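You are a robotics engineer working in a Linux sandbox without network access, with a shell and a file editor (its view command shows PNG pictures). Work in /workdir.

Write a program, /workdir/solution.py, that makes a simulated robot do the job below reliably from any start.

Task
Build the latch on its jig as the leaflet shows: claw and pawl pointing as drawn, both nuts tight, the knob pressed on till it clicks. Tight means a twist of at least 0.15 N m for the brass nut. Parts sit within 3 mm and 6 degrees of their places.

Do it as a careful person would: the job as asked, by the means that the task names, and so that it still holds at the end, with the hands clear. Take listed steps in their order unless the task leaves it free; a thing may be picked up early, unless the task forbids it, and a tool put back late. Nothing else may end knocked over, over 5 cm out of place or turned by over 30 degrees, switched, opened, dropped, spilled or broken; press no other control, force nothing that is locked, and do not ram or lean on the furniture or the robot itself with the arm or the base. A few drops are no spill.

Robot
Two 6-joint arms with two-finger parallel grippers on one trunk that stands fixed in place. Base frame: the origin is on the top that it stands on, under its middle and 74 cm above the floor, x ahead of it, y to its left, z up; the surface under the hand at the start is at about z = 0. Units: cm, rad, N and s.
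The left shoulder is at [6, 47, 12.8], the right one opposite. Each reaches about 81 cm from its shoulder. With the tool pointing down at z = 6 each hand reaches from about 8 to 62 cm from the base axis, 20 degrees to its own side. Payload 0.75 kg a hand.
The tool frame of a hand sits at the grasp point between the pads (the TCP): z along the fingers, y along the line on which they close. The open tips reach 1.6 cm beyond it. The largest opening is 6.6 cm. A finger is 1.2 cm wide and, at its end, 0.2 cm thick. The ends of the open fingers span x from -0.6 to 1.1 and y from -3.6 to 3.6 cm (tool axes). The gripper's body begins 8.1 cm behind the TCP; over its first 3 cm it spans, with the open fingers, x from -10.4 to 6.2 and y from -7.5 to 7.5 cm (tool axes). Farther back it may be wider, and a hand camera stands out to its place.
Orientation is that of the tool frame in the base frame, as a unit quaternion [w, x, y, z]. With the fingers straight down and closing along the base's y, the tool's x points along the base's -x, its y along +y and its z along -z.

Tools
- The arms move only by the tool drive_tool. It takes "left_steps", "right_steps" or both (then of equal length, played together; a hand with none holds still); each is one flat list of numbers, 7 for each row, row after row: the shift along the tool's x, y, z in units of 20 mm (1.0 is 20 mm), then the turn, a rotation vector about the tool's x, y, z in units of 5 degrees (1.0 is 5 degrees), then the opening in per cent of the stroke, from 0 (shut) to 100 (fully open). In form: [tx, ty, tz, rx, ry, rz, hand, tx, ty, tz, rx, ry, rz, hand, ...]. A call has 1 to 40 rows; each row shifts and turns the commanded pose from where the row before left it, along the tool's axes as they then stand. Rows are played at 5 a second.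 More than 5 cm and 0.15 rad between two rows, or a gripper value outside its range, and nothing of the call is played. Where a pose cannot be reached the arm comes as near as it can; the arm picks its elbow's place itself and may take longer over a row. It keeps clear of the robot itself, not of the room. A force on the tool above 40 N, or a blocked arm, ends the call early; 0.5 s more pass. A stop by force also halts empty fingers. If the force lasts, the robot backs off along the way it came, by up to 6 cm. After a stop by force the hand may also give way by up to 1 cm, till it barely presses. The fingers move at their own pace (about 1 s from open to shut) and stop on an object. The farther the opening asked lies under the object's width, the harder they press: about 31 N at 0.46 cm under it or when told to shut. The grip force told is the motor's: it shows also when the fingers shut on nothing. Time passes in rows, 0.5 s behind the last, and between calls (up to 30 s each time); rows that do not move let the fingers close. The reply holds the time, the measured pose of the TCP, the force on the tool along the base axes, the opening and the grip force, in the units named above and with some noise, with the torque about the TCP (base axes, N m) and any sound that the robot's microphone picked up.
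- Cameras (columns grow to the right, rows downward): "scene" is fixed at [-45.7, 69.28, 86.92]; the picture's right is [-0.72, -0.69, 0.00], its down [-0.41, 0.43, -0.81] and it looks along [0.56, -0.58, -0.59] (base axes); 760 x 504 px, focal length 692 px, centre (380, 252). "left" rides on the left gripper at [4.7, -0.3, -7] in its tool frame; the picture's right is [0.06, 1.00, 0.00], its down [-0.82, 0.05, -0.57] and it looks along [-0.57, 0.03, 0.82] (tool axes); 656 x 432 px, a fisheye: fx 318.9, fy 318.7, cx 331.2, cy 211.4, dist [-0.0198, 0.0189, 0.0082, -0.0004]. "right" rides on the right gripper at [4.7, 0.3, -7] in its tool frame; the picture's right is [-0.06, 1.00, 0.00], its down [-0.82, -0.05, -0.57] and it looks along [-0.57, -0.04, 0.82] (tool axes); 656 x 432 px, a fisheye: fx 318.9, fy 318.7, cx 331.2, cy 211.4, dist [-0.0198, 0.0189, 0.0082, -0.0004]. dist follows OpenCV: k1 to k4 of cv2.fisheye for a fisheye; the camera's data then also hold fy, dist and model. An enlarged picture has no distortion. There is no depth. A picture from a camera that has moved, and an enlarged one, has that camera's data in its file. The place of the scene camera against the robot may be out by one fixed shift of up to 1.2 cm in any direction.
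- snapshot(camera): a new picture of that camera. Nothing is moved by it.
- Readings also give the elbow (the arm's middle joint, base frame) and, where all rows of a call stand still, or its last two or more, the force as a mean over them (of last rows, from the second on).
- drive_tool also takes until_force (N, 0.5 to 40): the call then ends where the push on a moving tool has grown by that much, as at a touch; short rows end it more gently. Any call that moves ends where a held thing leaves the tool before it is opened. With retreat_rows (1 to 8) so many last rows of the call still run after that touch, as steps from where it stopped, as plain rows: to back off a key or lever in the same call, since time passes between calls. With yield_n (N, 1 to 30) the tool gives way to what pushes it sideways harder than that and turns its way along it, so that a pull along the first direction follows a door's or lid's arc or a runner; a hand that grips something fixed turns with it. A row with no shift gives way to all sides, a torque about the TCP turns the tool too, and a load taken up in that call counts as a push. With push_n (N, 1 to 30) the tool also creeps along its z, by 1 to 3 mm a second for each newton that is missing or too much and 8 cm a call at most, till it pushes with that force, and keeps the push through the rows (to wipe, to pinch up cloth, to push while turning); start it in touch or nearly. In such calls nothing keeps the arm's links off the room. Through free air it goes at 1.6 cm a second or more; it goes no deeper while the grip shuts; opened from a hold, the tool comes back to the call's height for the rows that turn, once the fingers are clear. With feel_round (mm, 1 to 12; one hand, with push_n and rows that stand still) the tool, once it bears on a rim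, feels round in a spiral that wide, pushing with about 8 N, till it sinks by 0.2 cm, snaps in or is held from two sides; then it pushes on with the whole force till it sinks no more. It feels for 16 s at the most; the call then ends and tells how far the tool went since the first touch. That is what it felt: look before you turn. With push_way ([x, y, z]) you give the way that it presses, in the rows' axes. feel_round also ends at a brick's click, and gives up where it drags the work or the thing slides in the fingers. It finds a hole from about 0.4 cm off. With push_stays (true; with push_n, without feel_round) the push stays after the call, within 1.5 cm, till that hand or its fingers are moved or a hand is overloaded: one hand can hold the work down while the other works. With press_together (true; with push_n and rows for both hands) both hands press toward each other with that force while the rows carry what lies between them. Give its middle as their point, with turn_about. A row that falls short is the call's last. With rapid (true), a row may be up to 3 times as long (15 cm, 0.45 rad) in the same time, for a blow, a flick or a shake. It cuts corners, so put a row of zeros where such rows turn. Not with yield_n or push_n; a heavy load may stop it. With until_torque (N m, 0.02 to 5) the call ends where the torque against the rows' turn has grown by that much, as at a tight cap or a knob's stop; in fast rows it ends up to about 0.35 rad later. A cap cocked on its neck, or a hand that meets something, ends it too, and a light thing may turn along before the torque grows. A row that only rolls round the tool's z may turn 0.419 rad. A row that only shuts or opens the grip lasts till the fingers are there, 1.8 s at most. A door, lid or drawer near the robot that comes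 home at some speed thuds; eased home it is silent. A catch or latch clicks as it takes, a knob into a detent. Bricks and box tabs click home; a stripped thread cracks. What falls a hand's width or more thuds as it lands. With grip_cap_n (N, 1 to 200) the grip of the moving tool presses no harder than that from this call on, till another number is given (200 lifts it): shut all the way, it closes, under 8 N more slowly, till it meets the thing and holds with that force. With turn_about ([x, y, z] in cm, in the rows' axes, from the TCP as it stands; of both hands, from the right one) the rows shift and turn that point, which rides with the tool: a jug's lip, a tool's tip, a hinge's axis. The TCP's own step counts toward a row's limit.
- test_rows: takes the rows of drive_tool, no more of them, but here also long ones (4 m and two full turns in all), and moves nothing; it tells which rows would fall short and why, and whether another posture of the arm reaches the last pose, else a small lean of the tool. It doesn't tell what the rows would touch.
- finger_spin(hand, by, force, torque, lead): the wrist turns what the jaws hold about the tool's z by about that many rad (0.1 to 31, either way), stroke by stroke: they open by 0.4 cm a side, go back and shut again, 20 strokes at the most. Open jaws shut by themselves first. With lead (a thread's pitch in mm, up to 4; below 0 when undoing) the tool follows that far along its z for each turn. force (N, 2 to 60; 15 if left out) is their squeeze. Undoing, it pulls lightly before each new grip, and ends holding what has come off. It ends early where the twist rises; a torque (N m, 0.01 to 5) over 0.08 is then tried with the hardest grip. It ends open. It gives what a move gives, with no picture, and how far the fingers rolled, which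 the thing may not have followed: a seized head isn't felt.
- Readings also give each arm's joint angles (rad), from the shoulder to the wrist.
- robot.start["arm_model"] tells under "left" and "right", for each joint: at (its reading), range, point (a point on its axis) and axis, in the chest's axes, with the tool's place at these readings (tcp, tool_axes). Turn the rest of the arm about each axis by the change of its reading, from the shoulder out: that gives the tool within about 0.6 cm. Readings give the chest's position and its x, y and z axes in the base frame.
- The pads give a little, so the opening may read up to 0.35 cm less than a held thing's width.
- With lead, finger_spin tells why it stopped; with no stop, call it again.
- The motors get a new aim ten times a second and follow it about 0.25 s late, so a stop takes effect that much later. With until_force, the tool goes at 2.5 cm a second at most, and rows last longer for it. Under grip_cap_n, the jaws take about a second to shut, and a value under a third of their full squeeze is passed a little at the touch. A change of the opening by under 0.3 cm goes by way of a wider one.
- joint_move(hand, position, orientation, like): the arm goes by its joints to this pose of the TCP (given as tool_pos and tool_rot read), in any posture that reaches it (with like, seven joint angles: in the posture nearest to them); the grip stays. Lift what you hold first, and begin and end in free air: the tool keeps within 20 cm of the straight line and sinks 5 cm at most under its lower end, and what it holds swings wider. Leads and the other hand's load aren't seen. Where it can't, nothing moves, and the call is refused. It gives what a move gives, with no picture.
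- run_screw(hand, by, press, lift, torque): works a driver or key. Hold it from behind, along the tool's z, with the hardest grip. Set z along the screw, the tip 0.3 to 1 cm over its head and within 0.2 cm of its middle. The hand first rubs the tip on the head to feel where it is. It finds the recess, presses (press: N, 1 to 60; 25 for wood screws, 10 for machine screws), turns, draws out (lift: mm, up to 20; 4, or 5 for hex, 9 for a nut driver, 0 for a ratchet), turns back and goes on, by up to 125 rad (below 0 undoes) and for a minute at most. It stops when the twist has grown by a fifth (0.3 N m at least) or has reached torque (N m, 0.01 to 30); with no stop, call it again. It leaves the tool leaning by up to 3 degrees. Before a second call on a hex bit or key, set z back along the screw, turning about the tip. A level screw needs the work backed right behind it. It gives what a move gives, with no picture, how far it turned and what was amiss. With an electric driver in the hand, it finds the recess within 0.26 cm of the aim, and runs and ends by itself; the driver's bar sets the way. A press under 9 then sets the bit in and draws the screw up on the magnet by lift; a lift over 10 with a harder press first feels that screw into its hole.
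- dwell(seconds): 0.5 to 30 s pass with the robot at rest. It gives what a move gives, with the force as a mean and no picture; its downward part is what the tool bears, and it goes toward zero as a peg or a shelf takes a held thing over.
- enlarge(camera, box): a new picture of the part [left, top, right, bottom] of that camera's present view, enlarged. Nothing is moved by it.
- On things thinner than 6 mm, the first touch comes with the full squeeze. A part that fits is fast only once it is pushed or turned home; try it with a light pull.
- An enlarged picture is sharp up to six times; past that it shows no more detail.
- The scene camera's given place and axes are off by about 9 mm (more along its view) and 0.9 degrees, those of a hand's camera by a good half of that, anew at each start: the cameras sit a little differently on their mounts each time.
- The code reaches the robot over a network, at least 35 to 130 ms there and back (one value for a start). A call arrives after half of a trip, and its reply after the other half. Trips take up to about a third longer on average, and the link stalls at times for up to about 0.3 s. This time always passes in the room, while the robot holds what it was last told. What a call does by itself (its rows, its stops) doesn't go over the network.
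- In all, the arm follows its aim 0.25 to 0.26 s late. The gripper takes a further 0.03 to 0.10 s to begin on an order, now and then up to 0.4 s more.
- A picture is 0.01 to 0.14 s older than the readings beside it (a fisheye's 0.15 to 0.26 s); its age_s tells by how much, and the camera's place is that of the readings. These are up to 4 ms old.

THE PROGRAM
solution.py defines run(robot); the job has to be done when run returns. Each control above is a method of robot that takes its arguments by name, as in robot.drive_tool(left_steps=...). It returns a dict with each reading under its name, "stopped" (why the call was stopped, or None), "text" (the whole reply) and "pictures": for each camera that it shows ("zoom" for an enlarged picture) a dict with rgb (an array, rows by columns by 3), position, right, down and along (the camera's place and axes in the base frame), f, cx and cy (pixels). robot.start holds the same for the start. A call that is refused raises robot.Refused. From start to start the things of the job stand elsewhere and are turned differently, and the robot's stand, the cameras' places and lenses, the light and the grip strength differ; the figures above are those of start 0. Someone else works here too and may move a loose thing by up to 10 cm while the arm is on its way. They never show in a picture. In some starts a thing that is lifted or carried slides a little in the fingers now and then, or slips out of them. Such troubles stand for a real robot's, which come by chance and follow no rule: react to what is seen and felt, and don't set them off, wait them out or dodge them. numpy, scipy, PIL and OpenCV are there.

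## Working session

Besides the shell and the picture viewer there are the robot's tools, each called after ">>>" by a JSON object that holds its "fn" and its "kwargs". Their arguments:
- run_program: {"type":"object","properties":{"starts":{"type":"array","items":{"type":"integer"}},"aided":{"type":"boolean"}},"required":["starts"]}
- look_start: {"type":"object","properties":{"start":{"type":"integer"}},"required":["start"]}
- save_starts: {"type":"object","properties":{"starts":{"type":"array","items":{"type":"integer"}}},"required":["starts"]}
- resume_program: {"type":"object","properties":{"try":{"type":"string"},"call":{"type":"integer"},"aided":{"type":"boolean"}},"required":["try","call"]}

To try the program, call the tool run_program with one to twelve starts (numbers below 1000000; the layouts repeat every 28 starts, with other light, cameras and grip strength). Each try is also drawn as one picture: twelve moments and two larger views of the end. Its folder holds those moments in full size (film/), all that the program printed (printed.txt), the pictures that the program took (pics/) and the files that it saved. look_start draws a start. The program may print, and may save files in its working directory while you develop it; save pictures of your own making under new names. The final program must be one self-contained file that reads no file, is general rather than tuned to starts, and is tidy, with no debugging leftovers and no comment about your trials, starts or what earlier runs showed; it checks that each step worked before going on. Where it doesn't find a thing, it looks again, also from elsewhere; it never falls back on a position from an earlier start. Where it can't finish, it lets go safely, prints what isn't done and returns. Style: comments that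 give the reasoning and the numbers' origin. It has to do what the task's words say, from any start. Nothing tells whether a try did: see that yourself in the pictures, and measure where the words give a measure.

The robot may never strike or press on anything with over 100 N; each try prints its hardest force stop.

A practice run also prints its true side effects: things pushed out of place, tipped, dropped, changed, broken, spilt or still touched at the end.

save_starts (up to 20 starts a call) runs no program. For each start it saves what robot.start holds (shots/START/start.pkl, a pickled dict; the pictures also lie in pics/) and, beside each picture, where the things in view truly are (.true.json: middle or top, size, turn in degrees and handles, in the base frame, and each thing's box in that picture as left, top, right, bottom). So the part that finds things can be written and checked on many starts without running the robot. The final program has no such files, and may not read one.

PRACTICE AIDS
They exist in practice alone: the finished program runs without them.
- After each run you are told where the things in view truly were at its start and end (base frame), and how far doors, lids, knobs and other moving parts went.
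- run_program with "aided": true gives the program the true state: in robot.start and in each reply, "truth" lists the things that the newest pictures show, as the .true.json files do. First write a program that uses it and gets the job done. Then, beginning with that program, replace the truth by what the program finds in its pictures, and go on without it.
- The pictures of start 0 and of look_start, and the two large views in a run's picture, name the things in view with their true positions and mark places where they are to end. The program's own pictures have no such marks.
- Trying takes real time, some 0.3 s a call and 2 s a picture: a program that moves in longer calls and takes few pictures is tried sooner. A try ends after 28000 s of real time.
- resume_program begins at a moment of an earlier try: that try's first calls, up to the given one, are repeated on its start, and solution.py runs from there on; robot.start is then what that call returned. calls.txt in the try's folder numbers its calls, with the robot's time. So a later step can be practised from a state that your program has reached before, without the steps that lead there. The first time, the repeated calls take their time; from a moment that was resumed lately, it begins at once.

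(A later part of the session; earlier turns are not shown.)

```bash
cd /workdir; ls; wc -l src/*.py; cat mk.sh; cat src/d_arm.py
```

```text
__pycache__
dev
mk.sh
old
pics
runs
shots
solution.py
src
start0
view
   228 src/a_geom.py
   105 src/b_shapes.py
   282 src/c_view.py
   300 src/d_arm.py
   136 src/e_filter.py
   171 src/f_room.py
   253 src/g_find.py
   181 src/h_plan.py
   122 src/i_hands.py
   484 src/j_job.py
  2262 total
#!/bin/bash
# usage: mk.sh [extra files]; builds solution.py
cd /workdir; cat src/[a-z]_*.py "$@" > solution.py; python3 -m py_compile solution.py && wc -l solution.py


# ----------------------------------------------------------------------------------------------
# The arms. Joint angles are in rad and always as read; poses of the tool are true ones.
# ----------------------------------------------------------------------------------------------
JOINTS = [0, 1, 3, 4, 5, 6]  # the third of the seven listed joints does not exist on these arms
DOWN = pose(R=np.diag([-1.0, 1.0, -1.0]))  # fingers straight down, closing along the base's y
STROKE = 66.0
# Usable ranges: inside the true ones, and away from the stretched elbow and the straight wrist.
LOWEST, HIGHEST = np.array([-2.2, -1.3, 0.5, -2.0, 0.35, -2.95]), np.array([2.2, 1.2, 3.0, 2.0, 2.1, 2.95])
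# Measured from aims and readings of each joint: where it rests against its aim and how much farther
# friction holds it back (in rad, and in rad per N m of weight), and its stiffness (N mm per rad).
SAG = np.array([(0, -6, 6, 0, 1, 0), (0, 3.6, 0, 7.5, 2, 0)]) / 1000
FRICTION = np.array([(2.7, 3, 5, 3, 3, 3), (0, 1.3, 0, 0, 0, 0)]) / 1000
STIFFNESS = np.array([100, 120, 100, 25, 25, 25]) * 1000
# The hand as balls in the tool's frame (x, y, z, radius): rail, motor, wrist and the two cameras.
HAND = np.array([(0, 50, -96, 34), (0, -50, -96, 34), (0, 0, -100, 40), (0, 0, -150, 45), (0, 0, -200, 45),
                 (47, 0, -80, 17), (-45, 0, -135, 25), (-77, 0, -112, 36)], float)


class Trouble(Exception):
    """Something did not go as planned; the step may be tried again."""


class Stopped(Trouble):
    """The robot ended a move early."""


class Missing(Trouble):
    """A part is not where it was believed to be."""

    def __init__(self, thing):
        super().__init__(f'the {thing.kind} is lost from sight')
        self.thing = thing


class Arm:
    """One arm: its joints, how far their readings are off, and where it has been told to be."""

    def __init__(self, robot, side):
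        self.robot, self.side = robot, side
        model = robot.start['arm_model'][side]
        at, axes = np.array(model['at'])[JOINTS], np.array(model['axis'])[JOINTS]
        points = np.vstack([np.array(model['point'])[JOINTS], model['tcp']]) * 10
        self.shoulder = points[1] + np.array(robot.start['chest position']) * 10
        upper, fore, tool = np.diff(points[[1, 2, 4, 6]], axis=0)
        self.upper, self.fore, self.tool = np.linalg.norm([upper, fore, tool], axis=1)
        self.bend = math.atan2(upper @ cross(axes[1], UP), upper[2]) - at[1]  # the upper arm's lean at zero
        self.sign = np.sign([axes[0][2], 1, 1, axes[3] @ fore, 1, axes[5] @ tool])
        # Offsets of the six joints, their give under weight, and the twist of the camera on its mount.
        self.errors = np.zeros(18)
        self.load, self.clicked = None, False
        self.read(robot.start)
        self.lens = robot.start['pictures'][side]
        self.camera_mount = inv(self.told) @ camera_pose(self.lens)
        self.lag, self.grip, self.verdicts, self.set_out = np.zeros(6), 100.0, {}, (self.q, self.q)
        self.setbacks = []  # postures in which something went wrong
        self.forget_aim()

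    # --- Geometry

    def frames(self, q):
        """The frames of the six joints, each with z along its link, and that of the tool."""
        a = np.degrees(q * self.sign)
        waist = shift(*self.shoulder) @ turn('z', a[0])
        upper = waist @ turn('y', a[1] + math.degrees(self.bend))
        fore = upper @ shift(0, 0, self.upper) @ turn('y', a[2] - math.degrees(self.bend))
        rolled = fore @ shift(0, 0, self.fore) @ turn('z', a[3])
        wrist = rolled @ turn('y', a[4])
        hand = wrist @ turn('z', a[5])
        return waist, upper, fore, rolled, wrist, hand, hand @ shift(0, 0, self.tool)

    def screws(self, q):
        """The twist, in the base frame, of a unit turn of each joint, as columns."""
        frames = self.frames(q)
        axes = np.array([T[:3, k] for T, k in zip(frames, (2, 1, 1, 2, 1, 2))]) * self.sign[:, None]
        return np.c_[cross([T[:3, 3] for T in frames[:6]], axes), axes].T

    def torques(self, q, point, force):
        """The joints' torques (N mm) of a force at a point of the hand."""
        return self.screws(q).T @ np.r_[force, cross(point, force)]

    def weight_torques(self, q):
        """Roughly what the arm's own weight, some 15 N at the hand, asks of each joint (N m)."""
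        return self.torques(q, apply(self.frames(q)[6], (0, 0, -130)), -15 * UP) / 1000

    def offsets(self, q):
        return self.errors[:6] + self.errors[6:12] * self.weight_torques(q)

    def pose_at(self, q):
        return self.frames(q + self.offsets(q))[6]

    def elbow_angles(self, out, up):
        """Shoulder and elbow for a wrist that far out from the shoulder and above it, or None."""
        cosine = (out ** 2 + up ** 2 - self.upper ** 2 - self.fore ** 2) / (2 * self.upper * self.fore)
        if abs(cosine) > 1:
            return None
        fold = math.acos(cosine)
        lean = math.atan2(out, up) - math.atan2(self.fore * math.sin(fold), self.upper + self.fore * cosine)
        return lean - self.bend, fold + self.bend

    def inverse(self, T):
        """The joint angles of the plain chain for a pose, elbow up, or None."""
        x, y, z = T[:3, 3] - self.tool * T[:3, 2] - self.shoulder
        waist, angles = math.atan2(y, x), self.elbow_angles(math.hypot(x, y), z)
        if angles is None:
            return None
        R = (turn('z', math.degrees(waist)) @ turn('y', math.degrees(sum(angles)))).T @ T
        wrist = math.atan2(R[1, 2], R[0, 2]), math.acos(np.clip(R[2, 2], -1, 1)), math.atan2(R[2, 1], -R[2, 0])
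        return np.r_[waist, angles, wrist] * self.sign

    def joints_for(self, T, slack=0.0):
        """The readings at which the tool truly is at T, or None if they are not usable."""
        q = self.inverse(T)
        if q is None:
            return None
        q = q - self.offsets(q)
        return q if (q > LOWEST - slack).all() and (q < HIGHEST + slack).all() else None

    def between(self, start, end, mm=30.0, rad=0.12):
        """Postures from start (left out) to end; the wrist's radius and height change evenly, so it never dips."""
        def polar(q):
            x, y, z = self.frames(q)[4][:3, 3] - self.shoulder
            return np.array([q[0], math.hypot(x, y), z, q[3], q[1] + q[2] + q[4], q[5]])

        a, b = polar(start), polar(end)
        change = np.abs(b - a)
        angles = change[3] + change[4]
        travel = math.hypot(change[0] * max(a[1], b[1]), change[1], change[2]) + self.tool * angles
        count = max(math.ceil(travel / mm), math.ceil((change[0] + angles + change[5]) / rad), 1)
        path = []
        for waist, out, up, roll, pitch, spin in np.linspace(a, b, count + 1)[1:]:
            lean, fold = self.elbow_angles(out, up)
            path.append(np.array([waist, lean, fold, roll, pitch - lean - fold, spin]))
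        return path

    def tucked(self, waist, spin=0.0):
        """A posture with the hand drawn in and pointing down, some 18 cm over the table."""
        lean, fold = self.elbow_angles(260, 265)
        return np.array([waist, lean, fold, 0, math.pi - lean - fold - 0.15, spin])

    def line(self, T, mm, start=None):
        """Postures along the straight way to a pose."""
        start = self.pose_at(self.wanted) if start is None else start
        path = [self.joints_for(step, slack=0.09) for step in blend(start, T, mm)]
        if any(q is None for q in path):
            raise Trouble(f'the {self.side} hand cannot reach along its way')
        return path

    def balls(self, q, opening):
        """Links, hand and the roots of the fingers as balls in the base frame; the links come first."""
        frames = self.frames(q + self.errors[:6])
        links = [np.r_[apply(frames[k], (0, 0, z)), r] for k, r in ((1, 45), (2, 38)) for z in (70, 140, 210, 280)]
        hand = np.vstack([HAND] + [(3, side * (opening / 2 + 15), -52, 30) for side in (1, -1)])
        return np.vstack([links, np.c_[apply(frames[6], hand[:, :3]), hand[:, 3]]]), frames[6]

    def foot(self):
        """The arm's foot as balls, from its plate up to the shoulder."""
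        x, y, z = self.shoulder
        return np.vstack([np.c_[circle(x, y, 92, 16), np.zeros(16), np.full(16, 16)], (x, y, 40, 75), (x, y, z, 60)])

    # --- Readings

    def read(self, reply):
        w, x, y, z = reply[self.side + '_tool_rot']
        self.told = pose(np.array(reply[self.side + '_tool_pos']) * 10, Rotation.from_quat([x, y, z, w]).as_matrix())
        # The pose is told more finely than the angles, so these are worked out from it.
        listed, q = np.array(reply[self.side + '_joint angles'])[JOINTS], self.inverse(self.told)
        self.q = q if q is not None and np.abs(q - listed).max() < 0.03 else listed
        self.opening = reply[self.side + '_opening'] * 10
        self.force = np.array(reply[self.side + '_wrist_force'])
        self.torque = np.array(reply[self.side + '_torque'])
        self.clicked |= 'snap' in reply['text'] or 'click' in reply['text']

    @property
    def T(self):
        return self.pose_at(self.q)

    def camera(self, told):
        """The true pose of the camera, from the one that a picture tells."""
        return self.T @ inv(self.frames(self.q)[6]) @ told @ untwist(self.errors[12:])

    def slopes(self):
        """The tool's twist in the base frame for a unit change of each joint's offset and give."""
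        screws = self.screws(self.q + self.offsets(self.q))
        return np.c_[screws, screws * self.weight_torques(self.q)]

    def nudge(self, change):
        self.errors += change

    # --- Moves

    def call(self, control, **arguments):
        """Run one of the robot's controls. After a stop, the aim that the motors hold is no longer known."""
        try:
            reply = getattr(self.robot, control)(**arguments)
        except self.robot.Refused as refusal:
            self.forget_aim()
            raise Trouble(str(refusal)) from refusal
        self.read(reply)
        if reply['stopped']:
            self.forget_aim()
        if self.load and self.opening < 1:
            raise Missing(self.load)
        return reply

    def forget_aim(self):
        self.wanted, self.heading, self.aim_known = self.q, np.zeros(6), False
        self.aim = self.aim_for(self.q)

    def aim_for(self, q, push=0.0):
        """The aim that leads each joint by its sag and, in the way that it turns, by its friction.

        A push (N, downwards) is asked of the joints by their stiffness: an aim that just lay lower
        would also swing the soft wrist, and shove the work sideways.
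        """
        weight = self.weight_torques(q)
        lead = self.heading * (FRICTION[0] + FRICTION[1] * np.abs(weight)) - SAG[0] - SAG[1] * weight - self.lag
        return q + lead + self.torques(q, self.frames(q)[6][:3, 3], -push * UP) / STIFFNESS

    def restate_aim(self):
        """Rows are steps from the last aim; a joint move on the spot says outright where that is."""
        aim = self.aim
        T = self.frames(aim)[6]
        x, y, z, w = Rotation.from_matrix(T[:3, :3]).as_quat().tolist()
        reply = self.call('joint_move', hand=self.side, position=(T[:3, 3] / 10).tolist(), orientation=[w, x, y, z],
                          like=np.insert(aim, 2, 0).tolist())
        self.aim_known = not reply['stopped']

    def rows(self, start, end):
        """The rows from one aim to another, each within the drive's limits of 5 cm and 0.15 rad."""
        step = twist(inv(self.frames(start)[6]) @ self.frames(end)[6])
        pieces = max(1, math.ceil(np.linalg.norm(step[:3]) / 48), math.ceil(np.linalg.norm(step[3:]) / 0.145))
        stops = [self.frames(aim)[6] for aim in np.linspace(start, end, pieces + 1)]
        steps = [twist(inv(before) @ after) for before, after in itertools.pairwise(stops)]
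        return [[*step[:3] / 20, *np.degrees(step[3:]) / 5, self.grip] for step in steps]

    def allowed(self, q):
        """Whether the robot's own guard, which keeps wide of all its body, lets the arm take this posture."""
        key = tuple(np.round(q / 0.01))
        if key not in self.verdicts:
            step = twist(inv(self.frames(self.aim)[6]) @ self.frames(self.aim_for(q))[6])
            row = np.r_[step[:3] / 20, np.degrees(step[3:]) / 5, self.grip].tolist()
            self.verdicts[key] = self.robot.test_rows(**{self.side + '_steps': row})['text']
        return 'no clear posture' not in self.verdicts[key]

    def follow(self, path, push=0.0, rest=0):
        """Lead the joints through these postures, one a row, then stand for `rest` rows."""
        if not self.aim_known:
            self.restate_aim()
        rows, self.set_out = [], (self.q, self.wanted)
        for q in path:
            self.heading = np.clip(self.heading + 2 * (q - self.wanted) / FRICTION[0], -1, 1)
            self.wanted, before, self.aim = q, self.aim, self.aim_for(q, push)
            rows += self.rows(before, self.aim)
        self.play(rows, rest)

    def unbend(self):
        """Bring back an elbow that is stretched or past its stretch, where drawing the hand in would fold it wrongly.

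        The hand is tipped inwards with the wrist at its stop (2.2 rad), which leaves the drive only the elbow for it.
        """
        if self.q[2] < 0.33 and self.q[4] > 1.8:
            bent = self.q + (0.6 - self.q[2]) * np.array([0, -0.5, 1, 0, 0, 0])
            bent[4] = 2.18
            self.follow(np.linspace(self.q, bent, 7)[1:], rest=2)

    def roll(self, to, step=0.4, rest=0, **stops):
        """Turn the last joint alone; rows that do no more than that may be this long (rad)."""
        if not self.aim_known:
            self.restate_aim()
        change = (to - self.wanted[5]) * np.eye(6)[5]
        count = int(abs(change[5]) / step) + 1
        self.wanted, self.aim = self.wanted + change, self.aim + change
        self.play([[0, 0, 0, 0, 0, self.sign[5] * np.degrees(change[5]) / 5 / count, self.grip]] * count, rest, **stops)

    def play(self, moves, rest, **stops):
        rows = moves + [[0, 0, 0, 0, 0, 0, self.grip]] * rest
        for first in range(0, len(rows), 40):
            steps = {self.side + '_steps': np.ravel(rows[first:first + 40]).tolist()}
            reply = self.call('drive_tool', **steps, **stops)
            if reply['stopped']:
                raise Stopped(reply['stopped'])
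            if 'out of reach' in reply['text']:
                self.forget_aim()
                if moves:  # a wrist that stands wound up against a tight nut is told to fall short, too
                    raise Trouble(f'the {self.side} arm fell short')

    def learn_lag(self, gain):
        """In free air, what is left between the readings and the wanted posture is more lag.

        A joint that stands still while its aim comes up from behind tells nothing of that.
        """
        error, went, asked = self.q - self.wanted, self.q - self.set_out[0], self.wanted - self.set_out[1]
        waiting = (np.abs(went) < 0.3 * np.abs(asked)) & (error * asked > 0) & (np.abs(asked) > 0.001)
        self.lag = np.clip(self.lag + gain * error * ~waiting, -0.05, 0.05)

    def set_opening(self, mm):
        self.grip = float(np.clip(100 * mm / STROKE, 0, 100))
        self.follow([], rest=3)
```

```bash
cd /workdir; cat src/h_plan.py src/i_hands.py
```

```text
# ----------------------------------------------------------------------------------------------
# Choosing a hand and a grip that suit both where a part lies and where it goes.
# ----------------------------------------------------------------------------------------------
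STANDOFF = 45.0  # the hand comes in and leaves along its own axis over this distance
SPARE = 12.0     # the fingers open this much wider than the part


class Grip(NamedTuple):
    T: np.ndarray  # the tool's pose in the part's frame
    width: float
    cost: float


class Plan(NamedTuple):
    cost: float
    arm: Arm
    grip: Grip
    goal: np.ndarray


def pinches(face, low, width, angles, pitches=(0, 10, 20, 30, 40, -10, -20, -30), cost=0):
    """Grips from above a frame of the part, with the fingertips down at that height in it.

    At angle 0 they close along the frame's y. A negative pitch brings the camera down towards the work.
    """
    grips = []
    for angle, pitch in itertools.product(angles, pitches):
        G = turn('z', angle) @ turn('y', pitch) @ DOWN
        x, y, _ = apply(G, (3.8, 0, TIP - 3))  # the middle of the pads' ends
        lowest = apply(G, [(-1.2, 0, TIP), (8.8, 0, TIP)])[:, 2].min()
        lean = pitch / (30 if pitch > 0 else 20)
        grips.append(Grip(face @ shift(-x, -y, low - lowest) @ G, width, cost + lean ** 2))
    return grips


def coaxial(low, width):
    """Grips whose axis is that of a round part, to turn it or to press it."""
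    return [Grip(shift(0, 0, low + TIP) @ turn('z', angle) @ DOWN, width, 0.0) for angle in range(0, 360, 15)]


ON_FLANGE = FLANGE @ turn('x', -90) @ shift(-2.5, -1.2, 0)
GRIPS = {  # bracket and strap are taken less deep only where the table is in the way
    'bolt': pinches(np.eye(4), HEAD + 3.5, 10.8, range(0, 360, 15)),
    'bracket': pinches(ON_FLANGE, 5.5, 2.4, (0, 180)) + pinches(ON_FLANGE, 9.5, 2.4, (0, 180), cost=2),
    'pawl': pinches(shift(-9, 15, 0), 1.2, 20.5, (-54, 126)),
    'claw': pinches(shift(0.5, -22, 0), 1.2, 33.8, (-95.4, 84.6)),
    'strap': pinches(np.eye(4), -2.0, 19.0, (0, 180)) + pinches(np.eye(4), 0.5, 19.0, (0, 180), cost=2),
    'nut': pinches(np.eye(4), 3.0, 20.5, range(0, 360, 15)),
    'knob': pinches(np.eye(4), 14.0, 18.0, range(0, 360, 15)),
}
FITTING_GRIPS = GRIPS | {'nut': coaxial(2.5, 20.5)}
# These would not fit in on the jig, but they may free a part that lies awkwardly.
GRIPS['bracket'] = GRIPS['bracket'] + pinches(HOOK @ turn('x', -90) @ shift(5, -1.15, 0), 5, 2.3, (0, 180), cost=6)
GRIPS['pawl'] = GRIPS['pawl'] + pinches(shift(15, 1, 0), 1.2, 18.0, (0, 180))
GRIPS['claw'] = GRIPS['claw'] + pinches(shift(2, -3.6, 0), 1.2, 23.7, (0, 180))
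# How high over its place a part is before it can be moved sideways, and the fingers once they have left it.
RISE = {'bolt': 35.0, 'bracket': 39.0, 'pawl': 36.0, 'claw': 36.0, 'strap': 28.0, 'nut': 22.0, 'knob': 22.0}
# Where a toppled part can be pinched: a point of it, the angle (any, if it is round) and the width.
CROSSWISE = {
    'bolt': [((0, 0, 16), None, 10.8), ((0, 0, 4), None, 21.9)],
    'nut': [((0, 0, 8), None, 20.5)], 'knob': [((0, 0, 19.5), None, 18.2)],
    'pawl': [((15, 1, 4.2), 0, 18.0), ((-9, 15, 4.2), -54, 20.5)],
    'claw': [((0.5, -22, 4.2), 84.6, 33.8), ((2, -3.6, 4.2), 0, 23.7)],
}
STEEP = (40, -50)  # the hand can lean this far, either way, with its fingertips at the table
# A toppled part may be let go leaning so far, well short of its balance: it then falls the right way up.
# A knob that stands on its cap is first laid on its side.
LEANS = {'bolt': (11, 20), 'nut': (0, 10, 20), 'knob': (4, 12, 100), 'pawl': (60, 65, 70), 'claw': (65, 70, 75)}


def twins(kind, step=15):
    """The turns about its own axis that leave a part as it was."""
    return np.arange(0, 360, KINDS[kind].period or step)


def lying_at(thing, T, spot, angles=range(0, 360, 45)):
    """Poses of the thing, leaning as at T and turned by these angles, on the table at that spot."""
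    centred = shift(*-apply(T, thing.shape.middle()) * (1, 1, 0)) @ thing.shape.grounded(T)
    return [shift(*spot) @ turn('z', angle) @ centred for angle in angles]


def crosswise_grips(thing, pinch, pitches):
    """Grips from above for a toppled part, as deep as what it lies on allows."""
    point, angle, width = pinch
    if angle is None:
        angle = math.degrees(math.atan2(thing.T[2, 1], thing.T[2, 0]))
    frame = shift(*point) @ turn('z', angle)
    x, y, z, height = (thing.shape.grounded(thing.T) @ frame)[2]
    low = max(-5.5, 1.2 + abs(y) * (width + SPARE) / 2 - height)
    grips = pinches(frame @ turn('y', math.degrees(math.atan2(x, z))), low, width, (0, 180), pitches)
    return [grip for grip in grips  # those for which no wider piece of the part is in the way
            if finger_gap(np.insert(apply(inv(grip.T), thing.dots), 3, 0, axis=1), width + 3, width + SPARE) > 0]


class Planner(Finder):
    def effort(self, arm, T, grip, obstacles, rise, least=0.0):
        """How awkward it is to hold a part that is at T, to lift it and to leave it; inf if that cannot be."""
        tool, postures = T @ grip.T, []
        tips = [(x, y * (grip.width + SPARE) / 2, TIP) for x in (-1.2, 8.8) for y in (-1, 1)]
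        if apply(tool, tips)[:, 2].min() < least - 1:
            return math.inf
        for P in (raised(tool, rise), tool @ shift(0, 0, -rise), tool):
            postures.append(arm.joints_for(P, slack=-least / 30))
            if postures[-1] is None:
                return math.inf
        obstacles = obstacles[np.linalg.norm(obstacles[:, :3] - tool[:3, 3], axis=1) < 350]
        gap = min(self.gap(arm, q, obstacles, grip.width, grip.width + SPARE) for q in postures)
        if gap < least or np.abs(np.diff(postures, axis=0)).max() > 1:
            return math.inf
        to_limits = np.minimum(postures - LOWEST, HIGHEST - postures).min(0)
        stretch = np.interp(postures[-1][2], (0.5, 0.8, 1.2), (2.0, 0.4, 0))  # a stretched arm sags and sticks more
        setbacks = sum(2 * math.exp(-(np.linalg.norm(postures[-1] - q) / 0.4) ** 2) for q in arm.setbacks)
        return 3 / (gap - least + 1) + 8 * (np.maximum(0.3 - to_limits, 0) ** 2).sum() + stretch + setbacks

    def plan(self, thing, T, goals, grips, arms=None):
        """The best way to take the thing from T to one of the goals, which are (cost, pose) pairs, or None."""
        best = Plan(math.inf, None, None, None)
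        for arm in arms or self.arms:
            obstacles = self.obstacles(arm, ignore=[thing], parked=True)
            for grip in sorted(grips, key=lambda grip: grip.cost):
                if grip.cost >= best.cost:
                    break
                pick = grip.cost + self.effort(arm, T, grip, obstacles, STANDOFF, self.clearance)
                for cost, goal in goals:
                    if pick + cost < best.cost:
                        cost += pick + self.effort(arm, goal, grip, obstacles, RISE[thing.kind], self.clearance)
                        tools = [P @ grip.T @ shift(0, 0, -back) for P in (T, goal) for back in (0, STANDOFF)]
                        if cost < best.cost and all(self.permitted(arm, tool) for tool in tools):
                            best = Plan(cost, arm, grip, goal)
        return best if best.arm else None

    def free_spots(self, thing):
        """Places for the thing's middle with room for the fingers round it, the handiest for both arms first."""
        spots = np.insert(np.mgrid[130:460:25, -300:301:25].reshape(2, -1).T, 2, 0.0, axis=1)
        balls = np.vstack([self.obstacles(arm, ignore=[thing], parked=True) for arm in self.arms])
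        balls = balls[balls[:, 2] - balls[:, 3] < 60]
        room = (cdist(spots[:, :2], balls[:, :2]) - balls[:, 3]).min(1) - thing.shape.radius()
        for jig in self.known('jig'):
            room[np.linalg.norm(spots - jig.T[:3, 3], axis=1) < 90] = 0
        reach = cdist(spots, [arm.shoulder for arm in self.arms]).max(1)
        order = np.argsort(reach - 4 * np.minimum(room, 45))
        return spots[order][room[order] > 15]

    def plan_to_table(self, thing, stops, grips):
        """The best move to one of the three handiest places that will do; stops(place) gives its goals."""
        plans = (self.plan(thing, thing.T, stops(spot), grips) for spot in self.free_spots(thing)[:90:3])
        return min(itertools.islice(filter(None, plans), 3), key=lambda plan: plan.cost, default=None)

    def plan_relay(self, thing, goals):
        """A first move to a free place on the table, from where the thing can be taken to one of the goals."""
        def stops(spot):
            poses = lying_at(thing, np.eye(4), spot, np.arange(0, KINDS[thing.kind].period or 1, 45))
            onward = [(self.plan(thing, T, goals, FITTING_GRIPS[thing.kind]), T) for T in poses]
            return [(plan.cost, T @ turn('z', angle)) for plan, T in onward if plan for angle in twins(thing.kind, 60)]

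        return self.plan_to_table(thing, stops, GRIPS[thing.kind])

    def plan_righting(self, thing):
        """A move that turns a toppled part up: the hand takes it leaning one way and leaves it leaning the other.

        If it does not lie suitably for that, a move that lays it so.
        """
        def upright(grips, spot):
            leaning = [(lean, untwist(np.r_[0, 0, 0, way * math.radians(lean) * grips[0].T[:3, 1]]))
                       for lean in LEANS[thing.kind] if lean < tilt_of(thing.T) - 10 for way in (1, -1)]
            return [(lean / 10, goal) for lean, T in leaning for goal in lying_at(thing, T, spot, range(0, 360, 30))]

        def suitable(spot):
            poses = lying_at(thing, thing.shape.resting(thing.T), spot, range(0, 360, 30))
            onward = [(self.plan(thing, T, upright(steep[0], spot), steep[0]), T) for T in poses]
            return [(plan.cost, T) for plan, T in onward if plan]

        steep = list(filter(None, (crosswise_grips(thing, pinch, STEEP) for pinch in CROSSWISE[thing.kind])))
        for grips in steep:
            plan = self.plan_to_table(thing, functools.partial(upright, grips), grips)
            if plan:
                return plan
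        grips = [grip for pinch in CROSSWISE[thing.kind] for grip in crosswise_grips(thing, pinch, range(-40, 41, 10))]
        return self.plan_to_table(thing, suitable, grips) if steep else None


# ----------------------------------------------------------------------------------------------
# Taking parts up and setting them down.
# ----------------------------------------------------------------------------------------------
FINGERTIPS = [(3.8, y, TIP) for y in (-15, 15)]
SLIDE = (4, 1, 7), (4, 12, 4)  # how a part can stray between the pads (mm and degrees, in the tool's axes)
ASKEW = (3, 3, 7), (8, 8, 10)  # how a part may lie on the jig if it has not gone home
SWUNG = (2, 2, 0.2), (0.2, 0.2, 10)  # how a lever may have moved on its bolt


class Hands(Planner):
    def look(self, arm, thing, around=(), stray=None):
        """One picture of the thing and of what is around it; says whether the thing was made out."""
        view = self.picture(arm, thing.middle(), max(thing.shape.radius() + 25, 75 * bool(around)))
        for other in around:
            self.see(arm, view, other, least=0.6)
        return self.see(arm, view, thing, least=0.6, stray=stray)

    @staticmethod
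    def creep(arm, T, distances, away=UP):
        """Near a pose by way of these distances from it, correcting the aim at each; False if held back.

        Friction swallows a small step back, but joints that keep turning one way follow any correction.
        """
        for mm in distances:
            arm.follow(arm.line(shift(*mm * away) @ T, 4), rest=1)
            note('creep', mm, apart(arm.T, shift(*mm * away) @ T, FINGERTIPS).mean(0))
            if apart(arm.T, shift(*mm * away) @ T, FINGERTIPS).mean(0) @ away > 3.5 and arm.force @ away > 6:
                return False
            arm.learn_lag(0.5)
        return True

    def refind(self, arm, thing):
        """Look at a part that lies loose, allowing that it has been moved a little."""
        self.filter.loosen(thing, *lying_doubt(thing, 2, 3))
        if not self.look(arm, thing, stray=ASKEW if thing.holder else lying_doubt(thing, 6, 8)):
            raise Missing(thing)

    def take_hold(self, thing, arm, grip):
        before = thing.T
        self.travel(arm, arm.joints_for(thing.T @ grip.T @ shift(0, 0, -STANDOFF), slack=0.05), grip.width + SPARE)
        self.refind(arm, thing)
        note('refound', np.abs(apart(thing.T @ grip.T, before @ grip.T, FINGERTIPS)).max())
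        if self.effort(arm, thing.T, grip, self.obstacles(arm, ignore=[thing]), STANDOFF, least=-1.5) == math.inf:
            raise Trouble(f'the {thing.kind} needs another grip')
        away = -(thing.T @ grip.T)[:3, 2]
        # The last look is from just over the part, so that the arm's errors have no way left to change.
        self.creep(arm, thing.T @ grip.T, (28, 20), away)
        self.filter.loosen(thing, 0.2, 0.3)
        if not self.look(arm, thing, stray=lying_doubt(thing, 4, 6)):
            raise Missing(thing)
        if not self.creep(arm, thing.T @ grip.T, (13, 8, 4), away):
            raise Trouble(f'the fingers are held back over the {thing.kind}')
        arm.follow(arm.line(thing.T @ grip.T, 2), rest=1)
        if arm.force[2] > 15:  # the fingertips bear on something, and would jam as they close
            arm.follow(arm.line(raised(arm.T, 1), 4), rest=1)
        arm.set_opening(0)
        note('grip', thing.kind, arm.opening, grip.width, twist(inv(thing.T @ grip.T) @ arm.T))
        if not max(grip.width - 4, 1) < arm.opening < grip.width + 3:
            arm.set_opening(grip.width + SPARE)
            raise Trouble(f'the fingers did not close well on the {thing.kind}')
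        self.filter.hand_over(thing, arm)
        arm.load = thing
        self.filter.loosen(thing, (0.4, 1.0, 0.4), 2.0)

    def pick(self, thing, arm, grip):
        self.take_hold(thing, arm, grip)
        arm.follow(arm.line(raised(arm.T, STANDOFF), 6), rest=2)
        self.check_load(arm)

    def sees_load(self, arm, around=(), touched=False):
        """See how the part sits in the fingers. It may slide at any time, and a touch swings it between the pads."""
        thing = arm.load
        before = thing.local
        pinch = apply(inv(thing.local), (3.8, 0, TIP - 3))
        self.filter.loosen(thing, 0.5 if touched else 0.15, (0.5, 4.0 if touched else 0.7, 0.5), pinch)
        if thing.kind == 'bolt':  # its shank is round, so little keeps it from turning between the pads
            self.filter.loosen(thing, 0, (0, 0, 6), axes=thing.local[:3, :3])
        seen = self.look(arm, thing, around, SLIDE) or self.look(arm, thing, stray=1.8 * np.array(SLIDE))
        note('load', thing.kind, arm.opening, apart(thing.local, before, thing.shape.middle()), np.degrees(twist(thing.local @ inv(before))[3:]))
        return seen

    def check_load(self, arm, around=(), touched=False):
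        if not self.sees_load(arm, around, touched):
            raise Trouble(f'the {arm.load.kind} cannot be made out in the hand')

    def let_go(self, arm, holder, spare=SPARE):
        thing, arm.load = arm.load, None
        self.filter.hand_over(thing, holder)
        arm.set_opening(arm.opening + 1 + spare)

    @staticmethod
    def back_out(arm, mm):
        arm.follow(arm.line(arm.T @ shift(0, 0, -mm), 6), rest=2)

    def set_down(self, arm, T):
        """Put what the hand holds on the table at T. It goes down till it touches, wherever it sits in the fingers."""
        thing = arm.load
        self.travel(arm, arm.joints_for(raised(T, 35) @ inv(thing.local), slack=0.09))
        heights = (14, 8, 4) if self.sees_load(arm) else range(28, 0, -4)
        if self.creep(arm, T @ inv(thing.local), heights):
            arm.follow(arm.line(raised(T, -0.5) @ inv(thing.local), 2), rest=2)
        self.let_go(arm, None)
        thing.local, thing.propped = thing.shape.resting(T), KINDS[thing.kind].propped
        tumble = np.linalg.norm(apart(thing.local, T, thing.shape.middle()))
        self.filter.put(thing, None, thing.local, *lying_doubt(thing, 3 + tumble / 4, 4 + tumble / 3))
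        self.back_out(arm, RISE[thing.kind])
        stray = lying_doubt(thing, 6, 8)
        if not ((tumble < 5 and self.look(arm, thing, stray=stray)) or self.look_again(thing, stray)):
            raise Missing(thing)

    def put_away(self, arm):
        """Set down what the hand holds, flat if this grip allows it, on the handiest free place within reach."""
        thing, obstacles = arm.load, self.obstacles(arm, parked=True)
        grip = Grip(inv(thing.local), arm.opening, 0.0)
        for lie, spot in itertools.product((thing.shape.resting(thing.T), thing.T), self.free_spots(thing)):
            efforts = [(self.effort(arm, raised(T, 3), grip, obstacles, STANDOFF), T) for T in lying_at(thing, lie, spot)]
            effort, T = min(efforts, key=lambda pair: pair[0])
            if effort < 3 and self.permitted(arm, T @ grip.T):
                return self.set_down(arm, T)
        raise Trouble(f'there is no place for the {thing.kind}')
```

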